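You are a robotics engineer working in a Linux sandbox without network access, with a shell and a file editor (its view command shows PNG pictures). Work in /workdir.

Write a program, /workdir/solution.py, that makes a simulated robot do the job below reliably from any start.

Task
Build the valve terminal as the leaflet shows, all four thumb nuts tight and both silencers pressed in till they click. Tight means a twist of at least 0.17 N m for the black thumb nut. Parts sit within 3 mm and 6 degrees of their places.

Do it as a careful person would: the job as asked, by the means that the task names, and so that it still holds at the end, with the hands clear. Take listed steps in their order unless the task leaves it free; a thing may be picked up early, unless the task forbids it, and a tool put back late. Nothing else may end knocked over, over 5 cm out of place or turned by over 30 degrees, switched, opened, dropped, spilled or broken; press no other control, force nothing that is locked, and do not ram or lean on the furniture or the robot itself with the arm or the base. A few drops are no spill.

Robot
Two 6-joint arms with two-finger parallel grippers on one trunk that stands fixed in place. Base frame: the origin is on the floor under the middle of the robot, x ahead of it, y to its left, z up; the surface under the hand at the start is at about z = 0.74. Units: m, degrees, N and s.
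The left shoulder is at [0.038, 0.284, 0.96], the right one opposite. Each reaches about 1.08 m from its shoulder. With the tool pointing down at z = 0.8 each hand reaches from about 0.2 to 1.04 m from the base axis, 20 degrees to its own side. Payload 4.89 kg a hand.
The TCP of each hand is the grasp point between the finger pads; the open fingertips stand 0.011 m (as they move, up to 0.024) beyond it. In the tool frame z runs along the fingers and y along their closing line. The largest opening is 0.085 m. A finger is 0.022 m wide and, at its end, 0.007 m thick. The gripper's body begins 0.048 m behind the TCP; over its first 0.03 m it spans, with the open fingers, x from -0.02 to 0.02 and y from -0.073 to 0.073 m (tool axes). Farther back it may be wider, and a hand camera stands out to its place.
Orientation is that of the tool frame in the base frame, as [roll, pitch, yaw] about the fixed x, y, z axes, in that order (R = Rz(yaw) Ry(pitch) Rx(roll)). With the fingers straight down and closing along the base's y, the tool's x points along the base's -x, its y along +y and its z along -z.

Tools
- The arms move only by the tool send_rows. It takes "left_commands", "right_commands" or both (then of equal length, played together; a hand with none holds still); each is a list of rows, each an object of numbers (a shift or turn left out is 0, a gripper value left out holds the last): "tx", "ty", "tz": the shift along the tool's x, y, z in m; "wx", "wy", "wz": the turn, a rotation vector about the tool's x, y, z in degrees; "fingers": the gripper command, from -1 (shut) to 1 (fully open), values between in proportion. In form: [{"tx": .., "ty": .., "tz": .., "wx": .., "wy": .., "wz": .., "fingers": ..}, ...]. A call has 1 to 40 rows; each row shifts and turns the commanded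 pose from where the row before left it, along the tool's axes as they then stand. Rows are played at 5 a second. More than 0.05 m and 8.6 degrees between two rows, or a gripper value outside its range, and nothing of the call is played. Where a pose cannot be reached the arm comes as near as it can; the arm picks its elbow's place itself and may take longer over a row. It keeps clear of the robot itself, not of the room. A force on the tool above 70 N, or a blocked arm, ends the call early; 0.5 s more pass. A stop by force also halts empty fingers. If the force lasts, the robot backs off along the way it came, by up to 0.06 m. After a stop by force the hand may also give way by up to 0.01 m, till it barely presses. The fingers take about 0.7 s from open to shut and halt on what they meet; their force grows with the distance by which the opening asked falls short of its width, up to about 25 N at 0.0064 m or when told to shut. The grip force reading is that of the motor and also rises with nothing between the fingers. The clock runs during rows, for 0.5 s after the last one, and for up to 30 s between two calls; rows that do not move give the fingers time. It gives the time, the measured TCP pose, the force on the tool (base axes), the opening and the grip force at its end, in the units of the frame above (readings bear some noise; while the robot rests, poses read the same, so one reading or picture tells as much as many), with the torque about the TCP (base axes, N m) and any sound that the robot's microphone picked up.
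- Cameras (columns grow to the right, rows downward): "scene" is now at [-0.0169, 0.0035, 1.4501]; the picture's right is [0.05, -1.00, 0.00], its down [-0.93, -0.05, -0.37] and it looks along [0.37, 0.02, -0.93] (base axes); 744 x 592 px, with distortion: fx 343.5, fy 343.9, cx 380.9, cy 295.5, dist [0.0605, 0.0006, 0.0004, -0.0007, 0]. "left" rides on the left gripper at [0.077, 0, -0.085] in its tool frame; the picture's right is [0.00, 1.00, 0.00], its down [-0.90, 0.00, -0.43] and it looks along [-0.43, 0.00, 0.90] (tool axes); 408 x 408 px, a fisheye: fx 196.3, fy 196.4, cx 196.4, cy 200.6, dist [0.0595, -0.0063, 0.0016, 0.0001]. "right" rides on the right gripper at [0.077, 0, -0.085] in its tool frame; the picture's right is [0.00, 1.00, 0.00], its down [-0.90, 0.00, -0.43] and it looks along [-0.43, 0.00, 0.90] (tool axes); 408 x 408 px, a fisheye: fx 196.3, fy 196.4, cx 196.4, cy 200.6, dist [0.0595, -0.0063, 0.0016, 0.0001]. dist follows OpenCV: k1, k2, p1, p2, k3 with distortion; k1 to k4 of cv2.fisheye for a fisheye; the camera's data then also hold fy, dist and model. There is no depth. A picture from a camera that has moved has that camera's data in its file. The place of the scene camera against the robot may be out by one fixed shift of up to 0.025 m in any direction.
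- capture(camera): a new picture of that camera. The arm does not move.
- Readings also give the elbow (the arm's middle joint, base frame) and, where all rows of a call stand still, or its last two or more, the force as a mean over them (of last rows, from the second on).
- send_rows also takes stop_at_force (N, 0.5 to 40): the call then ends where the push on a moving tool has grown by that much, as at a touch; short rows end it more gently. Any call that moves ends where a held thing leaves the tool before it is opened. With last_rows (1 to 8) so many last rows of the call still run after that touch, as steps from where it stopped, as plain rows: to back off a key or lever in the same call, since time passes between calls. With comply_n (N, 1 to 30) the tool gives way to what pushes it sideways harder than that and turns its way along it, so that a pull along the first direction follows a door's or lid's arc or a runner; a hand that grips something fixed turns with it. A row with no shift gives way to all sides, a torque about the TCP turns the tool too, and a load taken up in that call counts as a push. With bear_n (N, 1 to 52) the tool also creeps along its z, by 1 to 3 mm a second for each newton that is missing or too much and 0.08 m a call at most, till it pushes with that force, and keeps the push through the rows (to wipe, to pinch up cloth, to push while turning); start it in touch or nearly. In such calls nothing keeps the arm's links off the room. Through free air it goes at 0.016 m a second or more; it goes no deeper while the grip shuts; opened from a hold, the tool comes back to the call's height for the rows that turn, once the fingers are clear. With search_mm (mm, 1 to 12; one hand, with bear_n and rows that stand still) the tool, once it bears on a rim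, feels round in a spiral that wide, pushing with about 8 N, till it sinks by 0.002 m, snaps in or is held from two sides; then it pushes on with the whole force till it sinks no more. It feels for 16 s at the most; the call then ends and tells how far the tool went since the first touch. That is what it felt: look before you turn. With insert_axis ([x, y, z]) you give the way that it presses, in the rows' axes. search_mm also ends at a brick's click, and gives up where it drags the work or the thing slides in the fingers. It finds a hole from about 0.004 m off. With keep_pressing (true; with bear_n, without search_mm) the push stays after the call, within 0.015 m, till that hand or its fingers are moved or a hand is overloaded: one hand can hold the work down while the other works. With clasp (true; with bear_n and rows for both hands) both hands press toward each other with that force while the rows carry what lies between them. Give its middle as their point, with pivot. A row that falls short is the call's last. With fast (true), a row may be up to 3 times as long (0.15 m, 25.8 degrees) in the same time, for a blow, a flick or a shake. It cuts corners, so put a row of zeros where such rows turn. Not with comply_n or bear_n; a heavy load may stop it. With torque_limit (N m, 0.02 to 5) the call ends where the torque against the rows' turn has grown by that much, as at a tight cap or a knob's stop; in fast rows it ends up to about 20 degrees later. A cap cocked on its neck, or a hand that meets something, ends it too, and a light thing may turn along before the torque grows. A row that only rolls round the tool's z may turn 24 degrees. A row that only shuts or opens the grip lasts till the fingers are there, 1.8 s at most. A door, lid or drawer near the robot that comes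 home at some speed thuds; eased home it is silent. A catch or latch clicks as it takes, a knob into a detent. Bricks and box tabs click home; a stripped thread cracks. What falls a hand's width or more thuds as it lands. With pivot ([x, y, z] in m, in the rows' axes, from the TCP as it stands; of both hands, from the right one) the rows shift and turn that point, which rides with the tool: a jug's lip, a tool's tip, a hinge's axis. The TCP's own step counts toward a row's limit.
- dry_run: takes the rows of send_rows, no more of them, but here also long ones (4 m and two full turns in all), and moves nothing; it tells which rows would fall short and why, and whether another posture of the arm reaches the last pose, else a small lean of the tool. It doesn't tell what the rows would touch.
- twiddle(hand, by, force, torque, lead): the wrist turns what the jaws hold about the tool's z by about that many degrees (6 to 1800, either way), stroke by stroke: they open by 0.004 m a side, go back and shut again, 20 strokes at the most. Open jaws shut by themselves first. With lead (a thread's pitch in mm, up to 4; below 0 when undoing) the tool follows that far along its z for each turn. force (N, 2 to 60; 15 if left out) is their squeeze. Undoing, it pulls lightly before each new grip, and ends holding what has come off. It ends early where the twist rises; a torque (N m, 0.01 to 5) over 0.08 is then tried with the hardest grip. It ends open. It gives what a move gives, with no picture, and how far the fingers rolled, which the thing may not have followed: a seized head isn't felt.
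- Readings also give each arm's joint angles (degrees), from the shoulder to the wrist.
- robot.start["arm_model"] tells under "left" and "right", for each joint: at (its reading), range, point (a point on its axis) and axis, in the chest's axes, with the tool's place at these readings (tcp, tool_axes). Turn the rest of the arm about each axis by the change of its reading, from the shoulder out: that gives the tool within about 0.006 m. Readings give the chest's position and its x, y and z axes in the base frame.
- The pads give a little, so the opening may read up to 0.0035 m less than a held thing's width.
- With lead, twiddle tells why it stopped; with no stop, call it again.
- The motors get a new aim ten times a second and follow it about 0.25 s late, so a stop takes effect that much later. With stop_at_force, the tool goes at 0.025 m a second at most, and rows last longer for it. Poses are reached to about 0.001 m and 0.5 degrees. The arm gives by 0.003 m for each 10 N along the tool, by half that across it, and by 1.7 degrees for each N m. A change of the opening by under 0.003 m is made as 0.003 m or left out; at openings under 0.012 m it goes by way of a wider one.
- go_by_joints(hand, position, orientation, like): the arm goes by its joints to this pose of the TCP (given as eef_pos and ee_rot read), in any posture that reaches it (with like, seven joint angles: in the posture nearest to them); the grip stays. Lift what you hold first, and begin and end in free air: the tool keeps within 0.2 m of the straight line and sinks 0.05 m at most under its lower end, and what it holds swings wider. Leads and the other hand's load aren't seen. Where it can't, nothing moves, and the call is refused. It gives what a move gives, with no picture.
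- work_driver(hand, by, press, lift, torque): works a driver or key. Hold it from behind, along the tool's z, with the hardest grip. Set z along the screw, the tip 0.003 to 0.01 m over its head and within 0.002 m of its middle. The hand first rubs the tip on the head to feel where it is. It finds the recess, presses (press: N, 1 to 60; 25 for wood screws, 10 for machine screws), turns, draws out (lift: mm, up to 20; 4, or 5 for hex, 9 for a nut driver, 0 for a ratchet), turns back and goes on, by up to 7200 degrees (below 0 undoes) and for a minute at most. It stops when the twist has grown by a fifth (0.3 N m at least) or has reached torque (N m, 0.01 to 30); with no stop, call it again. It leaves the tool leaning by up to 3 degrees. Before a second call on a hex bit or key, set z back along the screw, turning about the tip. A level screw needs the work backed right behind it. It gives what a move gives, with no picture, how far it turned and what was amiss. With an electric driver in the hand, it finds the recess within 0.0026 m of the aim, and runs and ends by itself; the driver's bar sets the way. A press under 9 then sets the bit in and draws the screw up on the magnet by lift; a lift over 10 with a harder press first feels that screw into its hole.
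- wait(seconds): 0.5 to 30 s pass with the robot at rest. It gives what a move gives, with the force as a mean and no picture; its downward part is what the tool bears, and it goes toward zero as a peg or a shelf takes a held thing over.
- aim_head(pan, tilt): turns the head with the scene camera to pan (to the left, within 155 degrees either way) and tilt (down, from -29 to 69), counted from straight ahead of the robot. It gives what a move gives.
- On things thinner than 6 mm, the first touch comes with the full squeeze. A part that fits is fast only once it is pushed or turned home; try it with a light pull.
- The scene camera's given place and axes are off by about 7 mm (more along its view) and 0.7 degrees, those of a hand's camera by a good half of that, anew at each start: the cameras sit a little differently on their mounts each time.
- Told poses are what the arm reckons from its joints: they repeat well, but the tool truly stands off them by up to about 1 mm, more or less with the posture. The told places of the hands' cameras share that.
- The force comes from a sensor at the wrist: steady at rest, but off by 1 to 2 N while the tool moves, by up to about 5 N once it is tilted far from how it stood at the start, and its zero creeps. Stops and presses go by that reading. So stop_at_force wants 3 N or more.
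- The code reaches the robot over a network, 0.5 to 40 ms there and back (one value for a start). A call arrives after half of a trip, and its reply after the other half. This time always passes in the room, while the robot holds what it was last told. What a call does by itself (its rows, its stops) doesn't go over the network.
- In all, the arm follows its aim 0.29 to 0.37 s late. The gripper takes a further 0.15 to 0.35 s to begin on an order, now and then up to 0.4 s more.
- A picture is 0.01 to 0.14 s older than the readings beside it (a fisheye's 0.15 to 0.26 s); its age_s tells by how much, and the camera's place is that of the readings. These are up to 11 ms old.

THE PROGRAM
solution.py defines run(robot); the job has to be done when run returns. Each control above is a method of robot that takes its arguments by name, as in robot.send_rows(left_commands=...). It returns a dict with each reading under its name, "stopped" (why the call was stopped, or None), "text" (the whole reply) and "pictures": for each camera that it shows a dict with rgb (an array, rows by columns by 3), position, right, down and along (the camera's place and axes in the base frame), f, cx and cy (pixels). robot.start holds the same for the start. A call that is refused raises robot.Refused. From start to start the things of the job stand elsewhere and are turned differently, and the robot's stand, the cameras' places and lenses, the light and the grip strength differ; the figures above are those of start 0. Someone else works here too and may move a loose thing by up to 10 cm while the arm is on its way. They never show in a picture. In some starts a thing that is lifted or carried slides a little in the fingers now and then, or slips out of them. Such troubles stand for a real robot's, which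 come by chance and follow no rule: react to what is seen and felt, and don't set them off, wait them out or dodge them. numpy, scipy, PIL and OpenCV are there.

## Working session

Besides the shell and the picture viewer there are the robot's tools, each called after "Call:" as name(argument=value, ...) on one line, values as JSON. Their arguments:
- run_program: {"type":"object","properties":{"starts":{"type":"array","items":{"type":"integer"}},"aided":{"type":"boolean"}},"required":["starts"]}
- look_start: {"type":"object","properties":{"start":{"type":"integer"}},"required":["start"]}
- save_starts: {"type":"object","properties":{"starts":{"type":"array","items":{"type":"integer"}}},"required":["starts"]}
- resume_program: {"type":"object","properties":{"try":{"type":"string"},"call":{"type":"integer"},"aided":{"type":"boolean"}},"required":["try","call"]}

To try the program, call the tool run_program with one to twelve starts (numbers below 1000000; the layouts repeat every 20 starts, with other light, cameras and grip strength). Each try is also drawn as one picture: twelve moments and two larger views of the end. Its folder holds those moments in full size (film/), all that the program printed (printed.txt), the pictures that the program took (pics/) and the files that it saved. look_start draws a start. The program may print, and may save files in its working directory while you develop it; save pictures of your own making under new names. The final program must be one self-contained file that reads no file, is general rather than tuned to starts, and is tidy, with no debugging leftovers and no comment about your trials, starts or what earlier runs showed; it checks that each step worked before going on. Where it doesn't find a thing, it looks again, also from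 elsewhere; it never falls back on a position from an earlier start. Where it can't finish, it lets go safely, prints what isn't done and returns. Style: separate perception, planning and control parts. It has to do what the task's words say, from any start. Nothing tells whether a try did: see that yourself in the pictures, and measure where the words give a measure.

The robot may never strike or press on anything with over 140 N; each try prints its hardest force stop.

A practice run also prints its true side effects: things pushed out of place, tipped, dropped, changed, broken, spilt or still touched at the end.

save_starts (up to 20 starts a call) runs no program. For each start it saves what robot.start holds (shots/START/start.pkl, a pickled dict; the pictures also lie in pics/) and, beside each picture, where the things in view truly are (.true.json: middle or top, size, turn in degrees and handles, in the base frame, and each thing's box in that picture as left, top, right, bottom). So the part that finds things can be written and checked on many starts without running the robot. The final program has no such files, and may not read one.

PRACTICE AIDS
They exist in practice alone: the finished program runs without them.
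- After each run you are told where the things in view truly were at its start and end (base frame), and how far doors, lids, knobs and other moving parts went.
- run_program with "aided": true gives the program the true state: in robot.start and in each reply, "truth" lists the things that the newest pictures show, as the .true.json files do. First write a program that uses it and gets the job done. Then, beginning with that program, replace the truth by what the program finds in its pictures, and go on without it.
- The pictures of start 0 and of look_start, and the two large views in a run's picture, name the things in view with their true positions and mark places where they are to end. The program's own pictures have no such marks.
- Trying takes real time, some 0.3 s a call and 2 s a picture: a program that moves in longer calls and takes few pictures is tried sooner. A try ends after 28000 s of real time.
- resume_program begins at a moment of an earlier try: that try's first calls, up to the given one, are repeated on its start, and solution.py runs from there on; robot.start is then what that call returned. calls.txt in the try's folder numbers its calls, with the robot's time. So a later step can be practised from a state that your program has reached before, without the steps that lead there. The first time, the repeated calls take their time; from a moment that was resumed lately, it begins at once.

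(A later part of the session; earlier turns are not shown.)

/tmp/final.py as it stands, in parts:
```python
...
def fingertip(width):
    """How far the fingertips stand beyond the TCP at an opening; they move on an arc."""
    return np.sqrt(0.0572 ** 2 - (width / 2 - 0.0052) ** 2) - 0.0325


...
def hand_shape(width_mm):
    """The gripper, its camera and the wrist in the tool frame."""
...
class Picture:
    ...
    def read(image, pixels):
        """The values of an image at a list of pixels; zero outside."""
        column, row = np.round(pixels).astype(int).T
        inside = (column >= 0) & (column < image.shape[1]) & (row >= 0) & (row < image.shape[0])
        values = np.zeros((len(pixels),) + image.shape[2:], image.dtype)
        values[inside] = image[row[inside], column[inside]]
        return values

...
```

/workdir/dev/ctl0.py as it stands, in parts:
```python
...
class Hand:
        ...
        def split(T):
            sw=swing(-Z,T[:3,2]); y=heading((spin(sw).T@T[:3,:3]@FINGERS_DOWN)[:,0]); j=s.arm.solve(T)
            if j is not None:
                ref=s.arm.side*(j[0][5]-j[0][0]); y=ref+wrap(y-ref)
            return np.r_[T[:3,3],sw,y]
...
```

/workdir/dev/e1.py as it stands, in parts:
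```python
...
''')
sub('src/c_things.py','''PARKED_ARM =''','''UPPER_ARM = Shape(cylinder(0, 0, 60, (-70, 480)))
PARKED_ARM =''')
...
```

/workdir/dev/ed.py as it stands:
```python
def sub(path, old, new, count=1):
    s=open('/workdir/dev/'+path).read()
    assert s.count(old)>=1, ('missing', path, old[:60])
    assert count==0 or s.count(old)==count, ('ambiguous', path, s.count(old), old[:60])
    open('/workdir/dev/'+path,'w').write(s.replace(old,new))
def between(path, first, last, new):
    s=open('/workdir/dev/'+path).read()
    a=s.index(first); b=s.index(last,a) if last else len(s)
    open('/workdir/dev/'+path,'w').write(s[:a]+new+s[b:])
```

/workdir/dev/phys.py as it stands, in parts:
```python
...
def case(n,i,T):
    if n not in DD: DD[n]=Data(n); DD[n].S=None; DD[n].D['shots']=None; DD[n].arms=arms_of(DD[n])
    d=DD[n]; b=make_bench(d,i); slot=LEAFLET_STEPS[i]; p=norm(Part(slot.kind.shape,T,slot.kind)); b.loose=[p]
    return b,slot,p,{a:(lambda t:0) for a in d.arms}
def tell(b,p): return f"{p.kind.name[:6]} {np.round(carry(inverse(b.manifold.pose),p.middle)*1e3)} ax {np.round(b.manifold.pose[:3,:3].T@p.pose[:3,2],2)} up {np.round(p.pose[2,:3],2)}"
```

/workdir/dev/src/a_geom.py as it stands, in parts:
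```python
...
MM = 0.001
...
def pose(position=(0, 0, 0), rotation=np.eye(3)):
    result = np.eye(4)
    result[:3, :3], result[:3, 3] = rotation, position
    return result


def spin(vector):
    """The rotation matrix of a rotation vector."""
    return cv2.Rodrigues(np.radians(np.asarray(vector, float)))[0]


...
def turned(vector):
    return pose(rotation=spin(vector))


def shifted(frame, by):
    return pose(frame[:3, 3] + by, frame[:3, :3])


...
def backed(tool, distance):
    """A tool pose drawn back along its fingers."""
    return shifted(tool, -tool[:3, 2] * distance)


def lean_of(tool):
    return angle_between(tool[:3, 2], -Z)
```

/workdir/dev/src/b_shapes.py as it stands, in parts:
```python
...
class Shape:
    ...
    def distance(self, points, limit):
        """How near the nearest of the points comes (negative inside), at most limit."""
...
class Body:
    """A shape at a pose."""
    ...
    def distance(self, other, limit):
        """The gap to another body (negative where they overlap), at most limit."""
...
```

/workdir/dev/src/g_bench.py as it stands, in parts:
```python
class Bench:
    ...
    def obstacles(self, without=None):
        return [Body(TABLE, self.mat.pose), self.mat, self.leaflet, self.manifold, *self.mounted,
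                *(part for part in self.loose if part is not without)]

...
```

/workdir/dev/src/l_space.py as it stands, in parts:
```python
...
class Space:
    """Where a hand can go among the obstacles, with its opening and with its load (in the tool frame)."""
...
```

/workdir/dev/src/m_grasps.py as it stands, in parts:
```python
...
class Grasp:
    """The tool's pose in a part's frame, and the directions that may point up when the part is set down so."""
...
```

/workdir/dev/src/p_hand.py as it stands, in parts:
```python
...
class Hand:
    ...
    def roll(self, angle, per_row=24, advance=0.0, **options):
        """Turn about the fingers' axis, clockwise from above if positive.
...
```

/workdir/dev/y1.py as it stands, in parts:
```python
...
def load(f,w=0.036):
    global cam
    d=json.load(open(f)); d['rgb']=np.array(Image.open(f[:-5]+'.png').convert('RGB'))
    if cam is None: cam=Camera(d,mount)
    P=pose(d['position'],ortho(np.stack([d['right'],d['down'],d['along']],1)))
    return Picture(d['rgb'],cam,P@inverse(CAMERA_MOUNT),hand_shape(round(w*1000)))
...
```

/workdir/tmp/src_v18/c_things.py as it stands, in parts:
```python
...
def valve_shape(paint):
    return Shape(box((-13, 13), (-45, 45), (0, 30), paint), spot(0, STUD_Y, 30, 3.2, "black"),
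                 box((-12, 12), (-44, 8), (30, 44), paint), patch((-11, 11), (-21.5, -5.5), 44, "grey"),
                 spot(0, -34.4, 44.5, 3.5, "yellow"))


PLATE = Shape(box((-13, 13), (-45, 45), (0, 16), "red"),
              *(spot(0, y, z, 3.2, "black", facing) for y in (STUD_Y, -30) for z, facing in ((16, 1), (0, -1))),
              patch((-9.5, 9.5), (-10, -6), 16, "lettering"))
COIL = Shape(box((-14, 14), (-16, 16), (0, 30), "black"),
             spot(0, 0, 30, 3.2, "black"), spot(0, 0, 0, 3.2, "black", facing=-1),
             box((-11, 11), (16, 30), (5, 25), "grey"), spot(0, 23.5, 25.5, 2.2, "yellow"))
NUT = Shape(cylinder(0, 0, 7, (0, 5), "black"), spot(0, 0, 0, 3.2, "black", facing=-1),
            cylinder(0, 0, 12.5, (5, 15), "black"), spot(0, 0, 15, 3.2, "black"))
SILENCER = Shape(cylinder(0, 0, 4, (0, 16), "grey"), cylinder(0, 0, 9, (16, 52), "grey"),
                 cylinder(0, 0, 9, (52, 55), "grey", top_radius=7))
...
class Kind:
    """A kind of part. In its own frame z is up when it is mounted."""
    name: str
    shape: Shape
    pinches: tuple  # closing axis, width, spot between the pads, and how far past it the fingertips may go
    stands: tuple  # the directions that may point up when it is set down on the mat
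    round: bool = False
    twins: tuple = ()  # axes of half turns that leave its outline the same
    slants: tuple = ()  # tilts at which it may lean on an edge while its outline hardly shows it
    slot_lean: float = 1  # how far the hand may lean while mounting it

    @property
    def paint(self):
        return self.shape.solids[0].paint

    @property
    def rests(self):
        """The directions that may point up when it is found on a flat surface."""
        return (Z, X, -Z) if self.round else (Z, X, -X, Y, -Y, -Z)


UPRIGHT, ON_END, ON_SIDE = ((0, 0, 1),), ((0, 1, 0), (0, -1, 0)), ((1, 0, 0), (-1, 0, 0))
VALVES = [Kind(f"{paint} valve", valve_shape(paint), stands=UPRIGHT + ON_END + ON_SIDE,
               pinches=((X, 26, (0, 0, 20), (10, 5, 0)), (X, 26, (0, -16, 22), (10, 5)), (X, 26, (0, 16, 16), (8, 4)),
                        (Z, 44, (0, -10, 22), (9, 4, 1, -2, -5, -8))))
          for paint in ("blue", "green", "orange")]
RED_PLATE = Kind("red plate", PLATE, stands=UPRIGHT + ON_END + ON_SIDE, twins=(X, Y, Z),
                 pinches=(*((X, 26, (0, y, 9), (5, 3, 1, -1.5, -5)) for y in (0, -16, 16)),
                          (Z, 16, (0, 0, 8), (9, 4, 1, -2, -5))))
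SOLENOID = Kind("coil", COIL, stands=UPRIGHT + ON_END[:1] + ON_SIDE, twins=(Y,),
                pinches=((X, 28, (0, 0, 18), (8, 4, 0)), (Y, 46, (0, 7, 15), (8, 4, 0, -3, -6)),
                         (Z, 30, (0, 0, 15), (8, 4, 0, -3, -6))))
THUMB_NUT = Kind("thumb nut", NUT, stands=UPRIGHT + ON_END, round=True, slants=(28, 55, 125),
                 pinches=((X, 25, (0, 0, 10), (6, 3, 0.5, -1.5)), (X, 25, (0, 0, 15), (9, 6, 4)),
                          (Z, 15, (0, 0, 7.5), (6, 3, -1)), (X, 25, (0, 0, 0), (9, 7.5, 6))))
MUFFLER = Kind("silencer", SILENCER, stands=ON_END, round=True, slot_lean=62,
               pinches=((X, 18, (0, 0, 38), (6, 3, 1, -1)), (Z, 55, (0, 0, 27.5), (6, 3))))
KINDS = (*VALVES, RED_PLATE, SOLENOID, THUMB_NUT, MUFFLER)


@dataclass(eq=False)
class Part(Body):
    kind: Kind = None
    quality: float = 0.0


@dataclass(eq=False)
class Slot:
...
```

```bash
cd /workdir/dev; export OMP_NUM_THREADS=1; cat > drop3.py <<'E'
exec(open('phys.py').read())
P=itertools.product
SP={'valve':[*((X,26,(0,y,z)) for y in (-40,-20,0,20,40) for z in (5,25)),(X,24,(0,-39,39)),(X,24,(0,3,39)),(X,24,(0,-18,39)),*((Z,44,(x,y,22)) for x in (-7,7) for y in (-39,-18,3)),*((Z,30,(x,y,15)) for x in (-8,8) for y in (22,40))],
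 'plate':[*((X,26,(0,y,z)) for y in (-40,-20,0,20,40) for z in (4,12)),*((Z,16,(x,y,8)) for x in (-8,8) for y in (-40,-20,0,20,40))],
 'coil':[*((X,28,(0,y,z)) for y in (-11,11) for z in (5,25)),*((X,22,(0,25,z)) for z in (10,20)),*((Y,46,(x,7,z)) for x in (-6,6) for z in (10,20)),*((Z,30,(x,y,15)) for x in (-9,9) for y in (-11,11)),*((Z,20,(x,25,15)) for x in (-6,6))],
 'nut':[(X,25,(0,0,8)),(X,25,(0,0,12)),(X,14,(0,0,2)),(Z,15,(0,0,7.5)),(Z,15,(0,4,7.5)),(Z,15,(0,-4,7.5))],
 'silencer':[*((X,18,(0,0,z)) for z in (20,34,48)),(X,8,(0,0,4)),(Z,55,(0,0,27.5))]}
@functools.lru_cache(None)
def dense(kind):
    part,out=Body(kind.shape,pose()),[]
    for axis,width,point in SP[kind.name.split()[-1]]:
        for angle,side,lat in P(range(0,360,15),(1,-1),(0,-7,7)):
            along=spin(axis*angle)@np.roll(axis,1); x=np.cross(side*axis,along)
            tool=pose(np.array(point)*MM+along*(2*MM-fingertip(width*MM))+x*lat*MM,np.c_[x,side*axis,along])
            if Body(hand_shape(width+3),tool).distance(part,MM)<0: continue
            for yaw in range(0,180,15) if kind.round and not axis[2] else [0]: out.append(Grasp(turned(Z*yaw)@tool,width*MM,abs(lat)/7,[]))
    return out
left=[]
for n,i,T in pickle.load(open(f'../tmp/bad{sys.argv[1]}.pkl','rb')):
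    b,slot,p,pen=case(n,i,T); t=time.time(); obs=b.obstacles(without=p); r='NONE'
    G=[g for g in dense(p.kind) if lean_of(p.pose@g.pose)<70]
    for spread,room in ((0.012,0.0015),(0.006,0.001),(0.004,0.0)):
        cnt=0
        for g in sorted(G,key=lambda g:lean_of(p.pose@g.pose)):
            tool=p.pose@g.pose
            h=Body(hand_shape(round((g.width+spread)/MM)),tool)
            if any(h.distance(o,room+MM)<room for o in obs[::-1]): continue
            for arm in pen:
                s=Space(arm,obs,g.width+spread)
                if all(s.room(backed(tool,d))>room for d in (0,0.02,0.04,0.065)):
                    cnt+=1
                    if r=='NONE': r=f'ok{spread*1e3:.0f} w{g.width*1e3:.0f} lean {lean_of(tool):.0f} up {all(s.room(shifted(tool,Z*d))>room for d in (0.02,0.05,0.09))}'
            if cnt: break
        if cnt: break
    if r=='NONE' or r.startswith('ok4'): left.append((n,i,T))
    print(r.ljust(26),n,i,tell(b,p),len(G),round(time.time()-t,1),flush=True)
pickle.dump(left,open(f'../tmp/left{sys.argv[1]}.pkl','wb'))
E
(timeout 570 python drop3.py 1 > ../tmp/e1.txt &  timeout 570 python drop3.py 2 > ../tmp/e2.txt; wait); cat ../tmp/e[12].txt | cut -d' ' -f1 | sort | uniq -c; cat ../tmp/e[12].txt | sed 's/ up \[.*\]//' | sort
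```

```text
     37 NONE
     36 ok12
      5 ok4
      4 ok6
NONE                       0 1 green  [-74.  -1.  27.] ax [-0.33 -0.03  0.94] 666 3.0
NONE                       0 9 thumb  [-24. -20.  10.] ax [-0.67 -0.04  0.74] 1422 3.3
NONE                       0 9 thumb  [-28. -16.  10.] ax [0.67 0.   0.74] 1422 5.8
NONE                       10 10 thumb  [-27. -25.  12.] ax [-0.95  0.31  0.  ] 1086 1.9
NONE                       10 10 thumb  [-80. -26.  10.] ax [0.66 0.12 0.74] 1422 2.5
NONE                       10 8 thumb  [-77. -12.  12.] ax [ 1.   -0.08  0.  ] 1086 3.4
NONE                       10 9 thumb  [-76.  21.  10.] ax [-0.67  0.03  0.74] 1422 1.8
NONE                       10 9 thumb  [-76.  41.  10.] ax [-0.65  0.17  0.74] 1422 1.7
NONE                       11 10 thumb  [-29. -12.  12.] ax [-0.98  0.21  0.  ] 1086 3.5
NONE                       11 9 thumb  [-29.  25.  12.] ax [-0.98 -0.19  0.  ] 1086 3.4
NONE                       12 10 thumb  [26. -7.  7.] ax [-0. -0.  1.] 1296 1.7
NONE                       12 9 thumb  [-76. -18.  10.] ax [-0.67 -0.05  0.74] 1422 5.0
NONE                       14 10 thumb  [27. 24. 12.] ax [0.92 0.39 0.  ] 1086 2.9
NONE                       14 3 red pl [26. -3. 13.] ax [-1.    0.08 -0.  ] 532 0.8
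NONE                       15 10 thumb  [-24.  19.  10.] ax [-0.67 -0.03  0.74] 1422 2.0
NONE                       15 7 thumb  [-25. -18.  12.] ax [ 0.98 -0.21  0.  ] 1086 1.3
NONE                       15 7 thumb  [-27.  -1.  12.] ax [ 0.68 -0.73  0.  ] 1086 1.8
NONE                       15 9 thumb  [-28. -27.  10.] ax [ 0.67 -0.09  0.74] 1422 2.1
NONE                       15 9 thumb  [-77.   1.  13.] ax [-0.58  0.1  -0.81] 1554 4.7
NONE                       19 10 thumb  [27.  5. 12.] ax [0.95 0.31 0.  ] 1086 1.6
NONE                       19 7 thumb  [ 29. -12.  10.] ax [-0.67  0.07  0.74] 1422 1.6
NONE                       19 7 thumb  [-27.  28.  12.] ax [0.92 0.38 0.  ] 1086 0.8
NONE                       19 9 thumb  [-76.  13.  10.] ax [-0.67 -0.09  0.74] 1422 1.8
NONE                       19 9 thumb  [-76. -15.  12.] ax [-0.88  0.48  0.  ] 1086 2.3
NONE                       3 10 thumb  [-28.  14.  12.] ax [-0.99  0.13  0.  ] 1086 1.6
NONE                       3 7 thumb  [28. 21. 10.] ax [-0.67  0.09  0.74] 1422 1.4
NONE                       3 9 thumb  [-26.   3.   7.] ax [ 0.  0. -1.] 1416 2.1
NONE                       3 9 thumb  [-29. -32.  12.] ax [ 0.86 -0.51  0.  ] 1086 1.7
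NONE                       4 10 thumb  [-80. -15.  10.] ax [0.63 0.23 0.74] 1422 2.6
NONE                       4 7 thumb  [27. 23.  7.] ax [ 0. -0. -1.] 1416 2.2
NONE                       4 8 thumb  [-26. -27.  12.] ax [-0.9   0.43  0.  ] 1086 1.9
NONE                       4 9 thumb  [-24.  14.  10.] ax [-0.67 -0.01  0.74] 1422 1.8
NONE                       6 9 thumb  [-80.  29.  10.] ax [ 0.66 -0.14  0.74] 1422 1.9
NONE                       9 8 thumb  [-76.  28.  10.] ax [-0.66  0.15  0.74] 1398 1.5
NONE                       9 8 thumb  [-80.  38.  10.] ax [ 0.65 -0.17  0.74] 1422 3.6
NONE                       9 9 thumb  [ 27. -16.  10.] ax [-0.65  0.19  0.74] 1398 4.6
NONE                       9 9 thumb  [-26.  28.  12.] ax [0.88 0.47 0.  ] 1062 1.5
ok12 w14 lean 0 up True    14 7 thumb  [ 94. -10.   7.] ax [ 0.  0. -1.] 1416 0.2
ok12 w16 lean 0 up True    0 3 red pl [-24. -33.  13.] ax [1.  0.1 0. ] 532 1.8
ok12 w16 lean 14 up True   11 3 red pl [40. 19. 19.] ax [ 0.83  0.5  -0.23] 532 1.6
ok12 w16 lean 46 up True   15 3 red pl [ 87. -15.  15.] ax [ 0.69  0.01 -0.72] 1068 0.2
ok12 w18 lean 1 up True    9 12 silenc [127.  -1.   9.] ax [-0.91  0.41  0.  ] 1680 0.3
ok12 w18 lean 15 up True   0 11 silenc [218. 137. -42.] ax [ 0.23 -0.97  0.  ] 1680 0.5
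ok12 w18 lean 4 up True    4 12 silenc [ 163. -212.  -33.] ax [-0.89 -0.32 -0.33] 1894 0.1
ok12 w25 lean 0 up True    11 7 thumb  [231. -22. -31.] ax [-0. -0. -1.] 1416 0.9
ok12 w25 lean 0 up True    12 9 thumb  [-40. -90. -30.] ax [-0. -0. -1.] 1416 0.4
ok12 w25 lean 0 up True    15 8 thumb  [-200.  -10.  -29.] ax [-0. -0. -1.] 1416 0.1
ok12 w25 lean 0 up True    18 7 thumb  [ 16. 119. -30.] ax [-0.  0. -1.] 1416 0.1
ok12 w25 lean 0 up True    3 7 thumb  [104.  -2.   7.] ax [ 0.  0. -1.] 1416 0.1
ok12 w25 lean 0 up True    4 10 thumb  [115.  -1.   7.] ax [ 0. -0. -1.] 1416 0.1
ok12 w25 lean 15 up True   18 9 thumb  [-101.   59.  -23.] ax [ 0. -0. -1.] 1416 0.2
ok12 w25 lean 21 up True   12 7 thumb  [ 23. -39.  12.] ax [ 0.92 -0.4   0.  ] 1086 0.3
ok12 w25 lean 5 up True    10 7 thumb  [157. -17. -27.] ax [-0.35  0.   -0.94] 1446 0.1
ok12 w25 lean 8 up True    19 10 thumb  [-25. -36.  28.] ax [-0.38  0.    0.93] 1386 0.1
ok12 w26 lean 0 up True    11 2 orange [-17.  27.  22.] ax [-0.  0.  1.] 666 2.1
ok12 w26 lean 0 up True    3 1 green  [-69.  24.  22.] ax [-0.  0.  1.] 666 0.1
ok12 w26 lean 45 up True   12 3 red pl [ 36. -10.   8.] ax [ 0. -0.  1.] 536 0.3
ok12 w26 lean 7 up True    11 2 orange [-13.   5.  28.] ax [-0.03  0.13  0.99] 726 0.1
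ok12 w26 lean 8 up True    3 3 red pl [ 37. -19.  19.] ax [-0.   -0.37  0.93] 712 0.1
ok12 w28 lean 0 up True    18 5 coil [-16. 103. -22.] ax [-0.  0. -1.] 460 0.6
ok12 w28 lean 0 up True    18 6 coil [  4.  94. -22.] ax [-0.  0. -1.] 460 0.0
ok12 w28 lean 7 up True    3 4 coil [-82.  22.  46.] ax [0.35 0.71 0.61] 634 0.6
ok12 w44 lean 0 up True    18 0 blue v [-71.  22.  13.] ax [ 0.88 -0.48 -0.  ] 454 1.3
ok12 w44 lean 0 up True    18 2 orange [87. 10. 13.] ax [ 0.97 -0.25 -0.  ] 454 0.1
ok12 w44 lean 17 up True   19 2 orange [-23.  -8.  48.] ax [-0.42 -0.86  0.27] 1044 0.1
ok12 w44 lean 21 up True   18 2 orange [ 13. -12.  20.] ax [ 0.29 -0.89  0.35] 688 0.1
ok12 w44 lean 7 up True    9 2 orange [ 14. -12.  28.] ax [ 0.29 -0.95  0.09] 452 1.0
ok12 w55 lean 0 up True    12 11 silenc [117.   2.   9.] ax [ 0.71 -0.71 -0.  ] 1680 0.2
ok12 w55 lean 0 up True    19 11 silenc [75. -5.  9.] ax [-0.05 -1.    0.  ] 1680 0.1
ok12 w55 lean 0 up True    3 12 silenc [160. -19. -29.] ax [ 0.32  0.95 -0.  ] 1680 0.2
ok12 w55 lean 1 up True    19 11 silenc [ 76. -24.   9.] ax [ 0.09 -1.   -0.01] 1680 0.1
ok12 w8 lean 15 up True    10 11 silenc [ 93. -14.   9.] ax [-0.9  -0.43  0.  ] 1680 0.2
ok12 w8 lean 15 up True    6 12 silenc [ 84. -25.   9.] ax [-0.44  0.9   0.  ] 1680 0.3
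ok4 w14 lean 1 up True     9 10 thumb  [ 26. -37.   7.] ax [ 0.  0. -1.] 1416 3.4
ok4 w18 lean 21 up True    10 12 silenc [85. -6.  9.] ax [ 0.33 -0.94  0.  ] 1680 2.4
ok4 w18 lean 21 up True    15 11 silenc [86. 11.  9.] ax [-0.49 -0.87  0.  ] 1680 5.1
ok4 w25 lean 15 up True    10 8 thumb  [-83. -18.  12.] ax [-1. -0.  0.] 1086 1.1
ok4 w8 lean 30 up True     11 12 silenc [89. 13.  9.] ax [-0.69  0.73  0.  ] 1680 4.7
ok6 w18 lean 15 up False   18 12 silenc [96. 10.  9.] ax [-0.55  0.84  0.  ] 1680 1.0
ok6 w18 lean 15 up True    4 11 silenc [88.  1.  9.] ax [-0.37 -0.93  0.  ] 1680 1.5
ok6 w55 lean 15 up True    9 11 silenc [78. -7.  9.] ax [-0.16 -0.99  0.  ] 1680 2.3
ok6 w8 lean 0 up True      4 11 silenc [88. 13.  9.] ax [-0.63  0.78  0.  ] 1680 1.5
```

```bash
cd /workdir/dev; export OMP_NUM_THREADS=1; cp -r src ../tmp/src_v19; python - <<'E'
from ed import *
C='src/c_things.py'
sub(C,'''    pinches: tuple  # closing axis, width, spot between the pads, and how far past it the fingertips may go
''','''    pinches: tuple  # closing axis, width, spot between the pads, and how far past it the fingertips may go
    edges: tuple  # closing axis, width, and the x, y and z of further spots that will do at a pinch
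''')
between(C,'UPRIGHT, ON_END, ON_SIDE =','KINDS = (','''UPRIGHT, ON_END, ON_SIDE = ((0, 0, 1),), ((0, 1, 0), (0, -1, 0)), ((1, 0, 0), (-1, 0, 0))
ALONG = (-40, -20, 0, 20, 40)
VALVES = [Kind(f"{paint} valve", valve_shape(paint), stands=UPRIGHT + ON_END + ON_SIDE,
               pinches=((X, 26, (0, 0, 20), (10, 5, 0)), (X, 26, (0, -16, 22), (10, 5)), (X, 26, (0, 16, 16), (8, 4)),
                        (Z, 44, (0, -10, 22), (9, 4, 1, -2, -5, -8))),
               edges=((X, 26, [0], ALONG, (5, 25)), (X, 24, [0], (-39, -18, 3), [39]),
                      (Z, 44, (-7, 7), (-39, -18, 3), [22]), (Z, 30, (-8, 8), (22, 40), [15])))
          for paint in ("blue", "green", "orange")]
RED_PLATE = Kind("red plate", PLATE, stands=UPRIGHT + ON_END + ON_SIDE, twins=(X, Y, Z),
                 pinches=(*((X, 26, (0, y, 9), (5, 3, 1, -1.5, -5)) for y in (0, -16, 16)),
                          (Z, 16, (0, 0, 8), (9, 4, 1, -2, -5))),
                 edges=((X, 26, [0], ALONG, (4, 12)), (Z, 16, (-8, 8), ALONG, [8])))
SOLENOID = Kind("coil", COIL, stands=UPRIGHT + ON_END[:1] + ON_SIDE, twins=(Y,),
                pinches=((X, 28, (0, 0, 18), (8, 4, 0)), (Y, 46, (0, 7, 15), (8, 4, 0, -3, -6)),
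                         (Z, 30, (0, 0, 15), (8, 4, 0, -3, -6))),
                edges=((X, 28, [0], (-11, 11), (5, 25)), (Z, 30, (-9, 9), (-11, 11), [15]),
                       (Y, 46, (-6, 6), [7], (10, 20)), (X, 22, [0], [25], (10, 20)), (Z, 20, (-6, 6), [25], [15])))
THUMB_NUT = Kind("thumb nut", NUT, stands=UPRIGHT + ON_END, round=True, slants=(28, 55, 125),
                 pinches=((X, 25, (0, 0, 10), (6, 3, 0.5, -1.5)), (X, 25, (0, 0, 15), (9, 6, 4)),
                          (Z, 15, (0, 0, 7.5), (6, 3, -1)), (X, 25, (0, 0, 0), (9, 7.5, 6))),
                 edges=((X, 25, [0], [0], (8, 12)), (Z, 15, [0], (-3, 3), [7.5]), (X, 14, [0], [0], [2.5])))
MUFFLER = Kind("silencer", SILENCER, stands=ON_END, round=True, slot_lean=62,
               pinches=((X, 18, (0, 0, 38), (6, 3, 1, -1)), (Z, 55, (0, 0, 27.5), (6, 3))),
               edges=((X, 18, [0], [0], (20, 34, 48)), (Z, 55, [0], [0], [27.5]), (X, 8, [0], [0], [4])))
KINDS = (*VALVES, RED_PLATE, SOLENOID, THUMB_NUT, MUFFLER)
''')
E
cat ed.py; sed -n '/^KINDS/,+4p' src/c_things.py
```

```text
def sub(path, old, new, count=1):
    s=open('/workdir/dev/'+path).read()
    assert s.count(old)>=1, ('missing', path, old[:60])
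    assert count==0 or s.count(old)==count, ('ambiguous', path, s.count(old), old[:60])
    open('/workdir/dev/'+path,'w').write(s.replace(old,new))
def between(path, first, last, new):
    s=open('/workdir/dev/'+path).read()
    a=s.index(first); b=s.index(last,a) if last else len(s)
    open('/workdir/dev/'+path,'w').write(s[:a]+new+s[b:])
KINDS = (*VALVES, RED_PLATE, SOLENOID, THUMB_NUT, MUFFLER)
KINDS = (*VALVES, RED_PLATE, SOLENOID, THUMB_NUT, MUFFLER)


@dataclass(eq=False)
```

```bash
cd /workdir/dev; ls; wc -l src/*; cat src/c_things.py
```

```text
base0.py
build.py
cal.pkl
cal5r.pkl
cam.py
ctl0.py
devlog.py
drop1.py
drop2.py
drop3.py
e1.py
e2.py
ed.py
eng0.py
ex1.py
ex2.py
ex3.py
ex4.py
ex5.py
ex6.py
ex7.py
ex8.py
ex9.py
fake.py
lab.py
m1.py
m2.py
m3.py
m4.py
m5.py
m6.py
m7.py
per0.py
phys.py
q1.py
rl.py
smoke.py
src
t1.py
t2.py
t3.py
t4.py
t_ik.py
u1.py
u2.py
u3.py
u4.py
u5.py
u6.py
u7.py
u8.py
u9.py
v1.py
v2.py
viz.py
w1.py
x1.py
x2.py
y1.py
y2.py
y3.py
y4.py
y5.py
  110 src/a_geom.py
  123 src/b_shapes.py
  153 src/c_things.py
  188 src/d_picture.py
  236 src/e_survey.py
   50 src/f_fixtures.py
  133 src/g_bench.py
   70 src/k_arm.py
   89 src/l_space.py
  167 src/m_grasps.py
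  160 src/p_hand.py
  493 src/q_job.py
 1972 total
# =====================================================================================
# The things of the job, and the hand.  Shapes are given in mm.
# =====================================================================================

TABLE_HEIGHT = 0.74
MAT_TOP = TABLE_HEIGHT + 0.012
MANIFOLD_TOP = MAT_TOP + 0.0374
STATIONS = (-104, -52, 0, 52)
STUD_Y = 24
PORTS = ((109.7, 25), (109.7, -25))


def fingertip(width):
    """How far the fingertips stand beyond the TCP at an opening; they move on an arc."""
    return np.sqrt(0.0572 ** 2 - (width / 2 - 0.0052) ** 2) - 0.0325


@functools.lru_cache(maxsize=None)
def hand_shape(width_mm):
    """The gripper, its camera and the wrist in the tool frame."""
    tip, pad = fingertip(width_mm * MM) / MM, width_mm / 2
    links = (((-11, 11), [(pad, tip), (pad + 7.5, tip), (pad + 13, tip - 16), (pad + 13, tip - 38), (pad, tip - 38)]),
             ((-14, 14), [(pad + 3, tip - 39), (pad + 14, tip - 38), (pad + 31, tip - 45), (pad + 3, tip - 53)]),
             ((-20, 20), [(pad + 2, tip - 42), (pad + 13, tip - 45), (19, -84), (7, -84)]),
             ((-14, 14), [(pad + 15, tip - 48), (pad + 31, tip - 45), (69, -68), (66, -90), (20, -90)]))
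    fingers = [slab(x, [(side * y, z) for y, z in outline]) for x, outline in links for side in (1, -1)]
    return Shape(*fingers, box((-20, 20), (-42, 42), (-97, -52)), box((-57, 38), (-38, 38), (-115, -76)),
                 cylinder(0, 0, 44, (-200, -97)), box((38, 100), (-17, 17), (-116, -78)))


CAMERA_MOUNT = pose((0.077, 0, -0.0843), spin(Y * -25.5) @ spin(Z * 90))
ARM_COLUMN = Shape(cylinder(0, 0, 85, (-260, 140)))
UPPER_ARM = Shape(cylinder(0, 0, 60, (-70, 480)))
PARKED_ARM = Shape(box((-450, 100), (-130, 130), (-60, 300)))

TABLE = Shape(box((-800, 800), (-190, 700), (-70, -12)))
WORK_AREA = box((-570, 570), (-180, 480), (-13, -12))
MAT = Shape(box((-400, 400), (-160, 160), (-12, 0), "teal"),
            box((-106, 66), (-155, -137), (0, 0.02), "grey", mark=True, sharp=False),
            *(cylinder(310, y, 10.5, (0, 18), "print", sharp=False) for y in (40, 100)))
LEAFLET = Shape(slab((-210, 210), [(-96, 0), (96, 0), (39, 265)], "print"))
MANIFOLD = Shape(
    box((-145, 145), (-66, 66), (-38, -30), "grey"),
    box((-130, 130), (-46, 46), (-30, 0), "grey"),
    *(spot(x, y, 0, 3.8, "black") for x in STATIONS for y in (-16, -4, 8)),
    box((-122, 70), (-64, -46), (-30, -9), "print", sharp=False),
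    *(cylinder(x, STUD_Y, 2.8, (0, 27 if x > 0 else 71), "grey") for x in STATIONS),
    *(cylinder(x, -30, 2.5, (0, 10), "grey") for x in STATIONS),
    *(solid for x, y in PORTS for solid in (cylinder(x, y, 7.5, (0, 18), "grey"), spot(x, y, 18, 4.2, "black"))))


def valve_shape(paint):
    return Shape(box((-13, 13), (-45, 45), (0, 30), paint), spot(0, STUD_Y, 30, 3.2, "black"),
                 box((-12, 12), (-44, 8), (30, 44), paint), patch((-11, 11), (-21.5, -5.5), 44, "grey"),
                 spot(0, -34.4, 44.5, 3.5, "yellow"))


PLATE = Shape(box((-13, 13), (-45, 45), (0, 16), "red"),
              *(spot(0, y, z, 3.2, "black", facing) for y in (STUD_Y, -30) for z, facing in ((16, 1), (0, -1))),
              patch((-9.5, 9.5), (-10, -6), 16, "lettering"))
COIL = Shape(box((-14, 14), (-16, 16), (0, 30), "black"),
             spot(0, 0, 30, 3.2, "black"), spot(0, 0, 0, 3.2, "black", facing=-1),
             box((-11, 11), (16, 30), (5, 25), "grey"), spot(0, 23.5, 25.5, 2.2, "yellow"))
NUT = Shape(cylinder(0, 0, 7, (0, 5), "black"), spot(0, 0, 0, 3.2, "black", facing=-1),
            cylinder(0, 0, 12.5, (5, 15), "black"), spot(0, 0, 15, 3.2, "black"))
SILENCER = Shape(cylinder(0, 0, 4, (0, 16), "grey"), cylinder(0, 0, 9, (16, 52), "grey"),
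                 cylinder(0, 0, 9, (52, 55), "grey", top_radius=7))


@dataclass(eq=False)
class Kind:
    """A kind of part. In its own frame z is up when it is mounted."""
    name: str
    shape: Shape
    pinches: tuple  # closing axis, width, spot between the pads, and how far past it the fingertips may go
    edges: tuple  # closing axis, width, and the x, y and z of further spots that will do at a pinch
    stands: tuple  # the directions that may point up when it is set down on the mat
    round: bool = False
    twins: tuple = ()  # axes of half turns that leave its outline the same
    slants: tuple = ()  # tilts at which it may lean on an edge while its outline hardly shows it
    slot_lean: float = 1  # how far the hand may lean while mounting it

    @property
    def paint(self):
        return self.shape.solids[0].paint

    @property
    def rests(self):
        """The directions that may point up when it is found on a flat surface."""
        return (Z, X, -Z) if self.round else (Z, X, -X, Y, -Y, -Z)


UPRIGHT, ON_END, ON_SIDE = ((0, 0, 1),), ((0, 1, 0), (0, -1, 0)), ((1, 0, 0), (-1, 0, 0))
ALONG = (-40, -20, 0, 20, 40)
VALVES = [Kind(f"{paint} valve", valve_shape(paint), stands=UPRIGHT + ON_END + ON_SIDE,
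               pinches=((X, 26, (0, 0, 20), (10, 5, 0)), (X, 26, (0, -16, 22), (10, 5)), (X, 26, (0, 16, 16), (8, 4)),
                        (Z, 44, (0, -10, 22), (9, 4, 1, -2, -5, -8))),
               edges=((X, 26, [0], ALONG, (5, 25)), (X, 24, [0], (-39, -18, 3), [39]),
                      (Z, 44, (-7, 7), (-39, -18, 3), [22]), (Z, 30, (-8, 8), (22, 40), [15])))
          for paint in ("blue", "green", "orange")]
RED_PLATE = Kind("red plate", PLATE, stands=UPRIGHT + ON_END + ON_SIDE, twins=(X, Y, Z),
                 pinches=(*((X, 26, (0, y, 9), (5, 3, 1, -1.5, -5)) for y in (0, -16, 16)),
                          (Z, 16, (0, 0, 8), (9, 4, 1, -2, -5))),
                 edges=((X, 26, [0], ALONG, (4, 12)), (Z, 16, (-8, 8), ALONG, [8])))
SOLENOID = Kind("coil", COIL, stands=UPRIGHT + ON_END[:1] + ON_SIDE, twins=(Y,),
                pinches=((X, 28, (0, 0, 18), (8, 4, 0)), (Y, 46, (0, 7, 15), (8, 4, 0, -3, -6)),
                         (Z, 30, (0, 0, 15), (8, 4, 0, -3, -6))),
                edges=((X, 28, [0], (-11, 11), (5, 25)), (Z, 30, (-9, 9), (-11, 11), [15]),
                       (Y, 46, (-6, 6), [7], (10, 20)), (X, 22, [0], [25], (10, 20)), (Z, 20, (-6, 6), [25], [15])))
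THUMB_NUT = Kind("thumb nut", NUT, stands=UPRIGHT + ON_END, round=True, slants=(28, 55, 125),
                 pinches=((X, 25, (0, 0, 10), (6, 3, 0.5, -1.5)), (X, 25, (0, 0, 15), (9, 6, 4)),
                          (Z, 15, (0, 0, 7.5), (6, 3, -1)), (X, 25, (0, 0, 0), (9, 7.5, 6))),
                 edges=((X, 25, [0], [0], (8, 12)), (Z, 15, [0], (-3, 3), [7.5]), (X, 14, [0], [0], [2.5])))
MUFFLER = Kind("silencer", SILENCER, stands=ON_END, round=True, slot_lean=62,
               pinches=((X, 18, (0, 0, 38), (6, 3, 1, -1)), (Z, 55, (0, 0, 27.5), (6, 3))),
               edges=((X, 18, [0], [0], (20, 34, 48)), (Z, 55, [0], [0], [27.5]), (X, 8, [0], [0], [4])))
KINDS = (*VALVES, RED_PLATE, SOLENOID, THUMB_NUT, MUFFLER)
KINDS = (*VALVES, RED_PLATE, SOLENOID, THUMB_NUT, MUFFLER)


@dataclass(eq=False)
class Part(Body):
    kind: Kind = None
    quality: float = 0.0


@dataclass(eq=False)
class Slot:
    """A part's place on the manifold, in mm.

    The part meets its stud or port at the height entry above that place, and stays at the
    height rest until it is screwed or pressed home."""
    name: str
    kind: Kind
    place: tuple
    entry: float
    rest: float = 0.0

    @property
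    def foot(self):
        """Where the axis of the stud or port meets the part's underside, in m."""
        x, y, z = self.place
        return np.array([x, y or STUD_Y, z]) * MM


LEAFLET_STEPS = (
    *(Slot(valve.name, valve, (x, 0, 0), 71 * MM) for valve, x in zip(VALVES, STATIONS)),
    Slot("red plate", RED_PLATE, (STATIONS[3], 0, 0), 27 * MM),
    *(Slot(f"coil on the {valve.name}", SOLENOID, (x, STUD_Y, 30), 41 * MM) for valve, x in zip(VALVES, STATIONS)),
    Slot("thumb nut on the red plate", THUMB_NUT, (STATIONS[3], STUD_Y, 16), 11 * MM, 5.7 * MM),
    *(Slot(f"thumb nut on the {valve.name}", THUMB_NUT, (x, STUD_Y, 60), 11 * MM, 5.7 * MM)
      for valve, x in zip(VALVES, STATIONS)),
    *(Slot(f"silencer {number}", MUFFLER, (*port, 2), 16 * MM, 2.7 * MM) for number, port in enumerate(PORTS, 1)))
```

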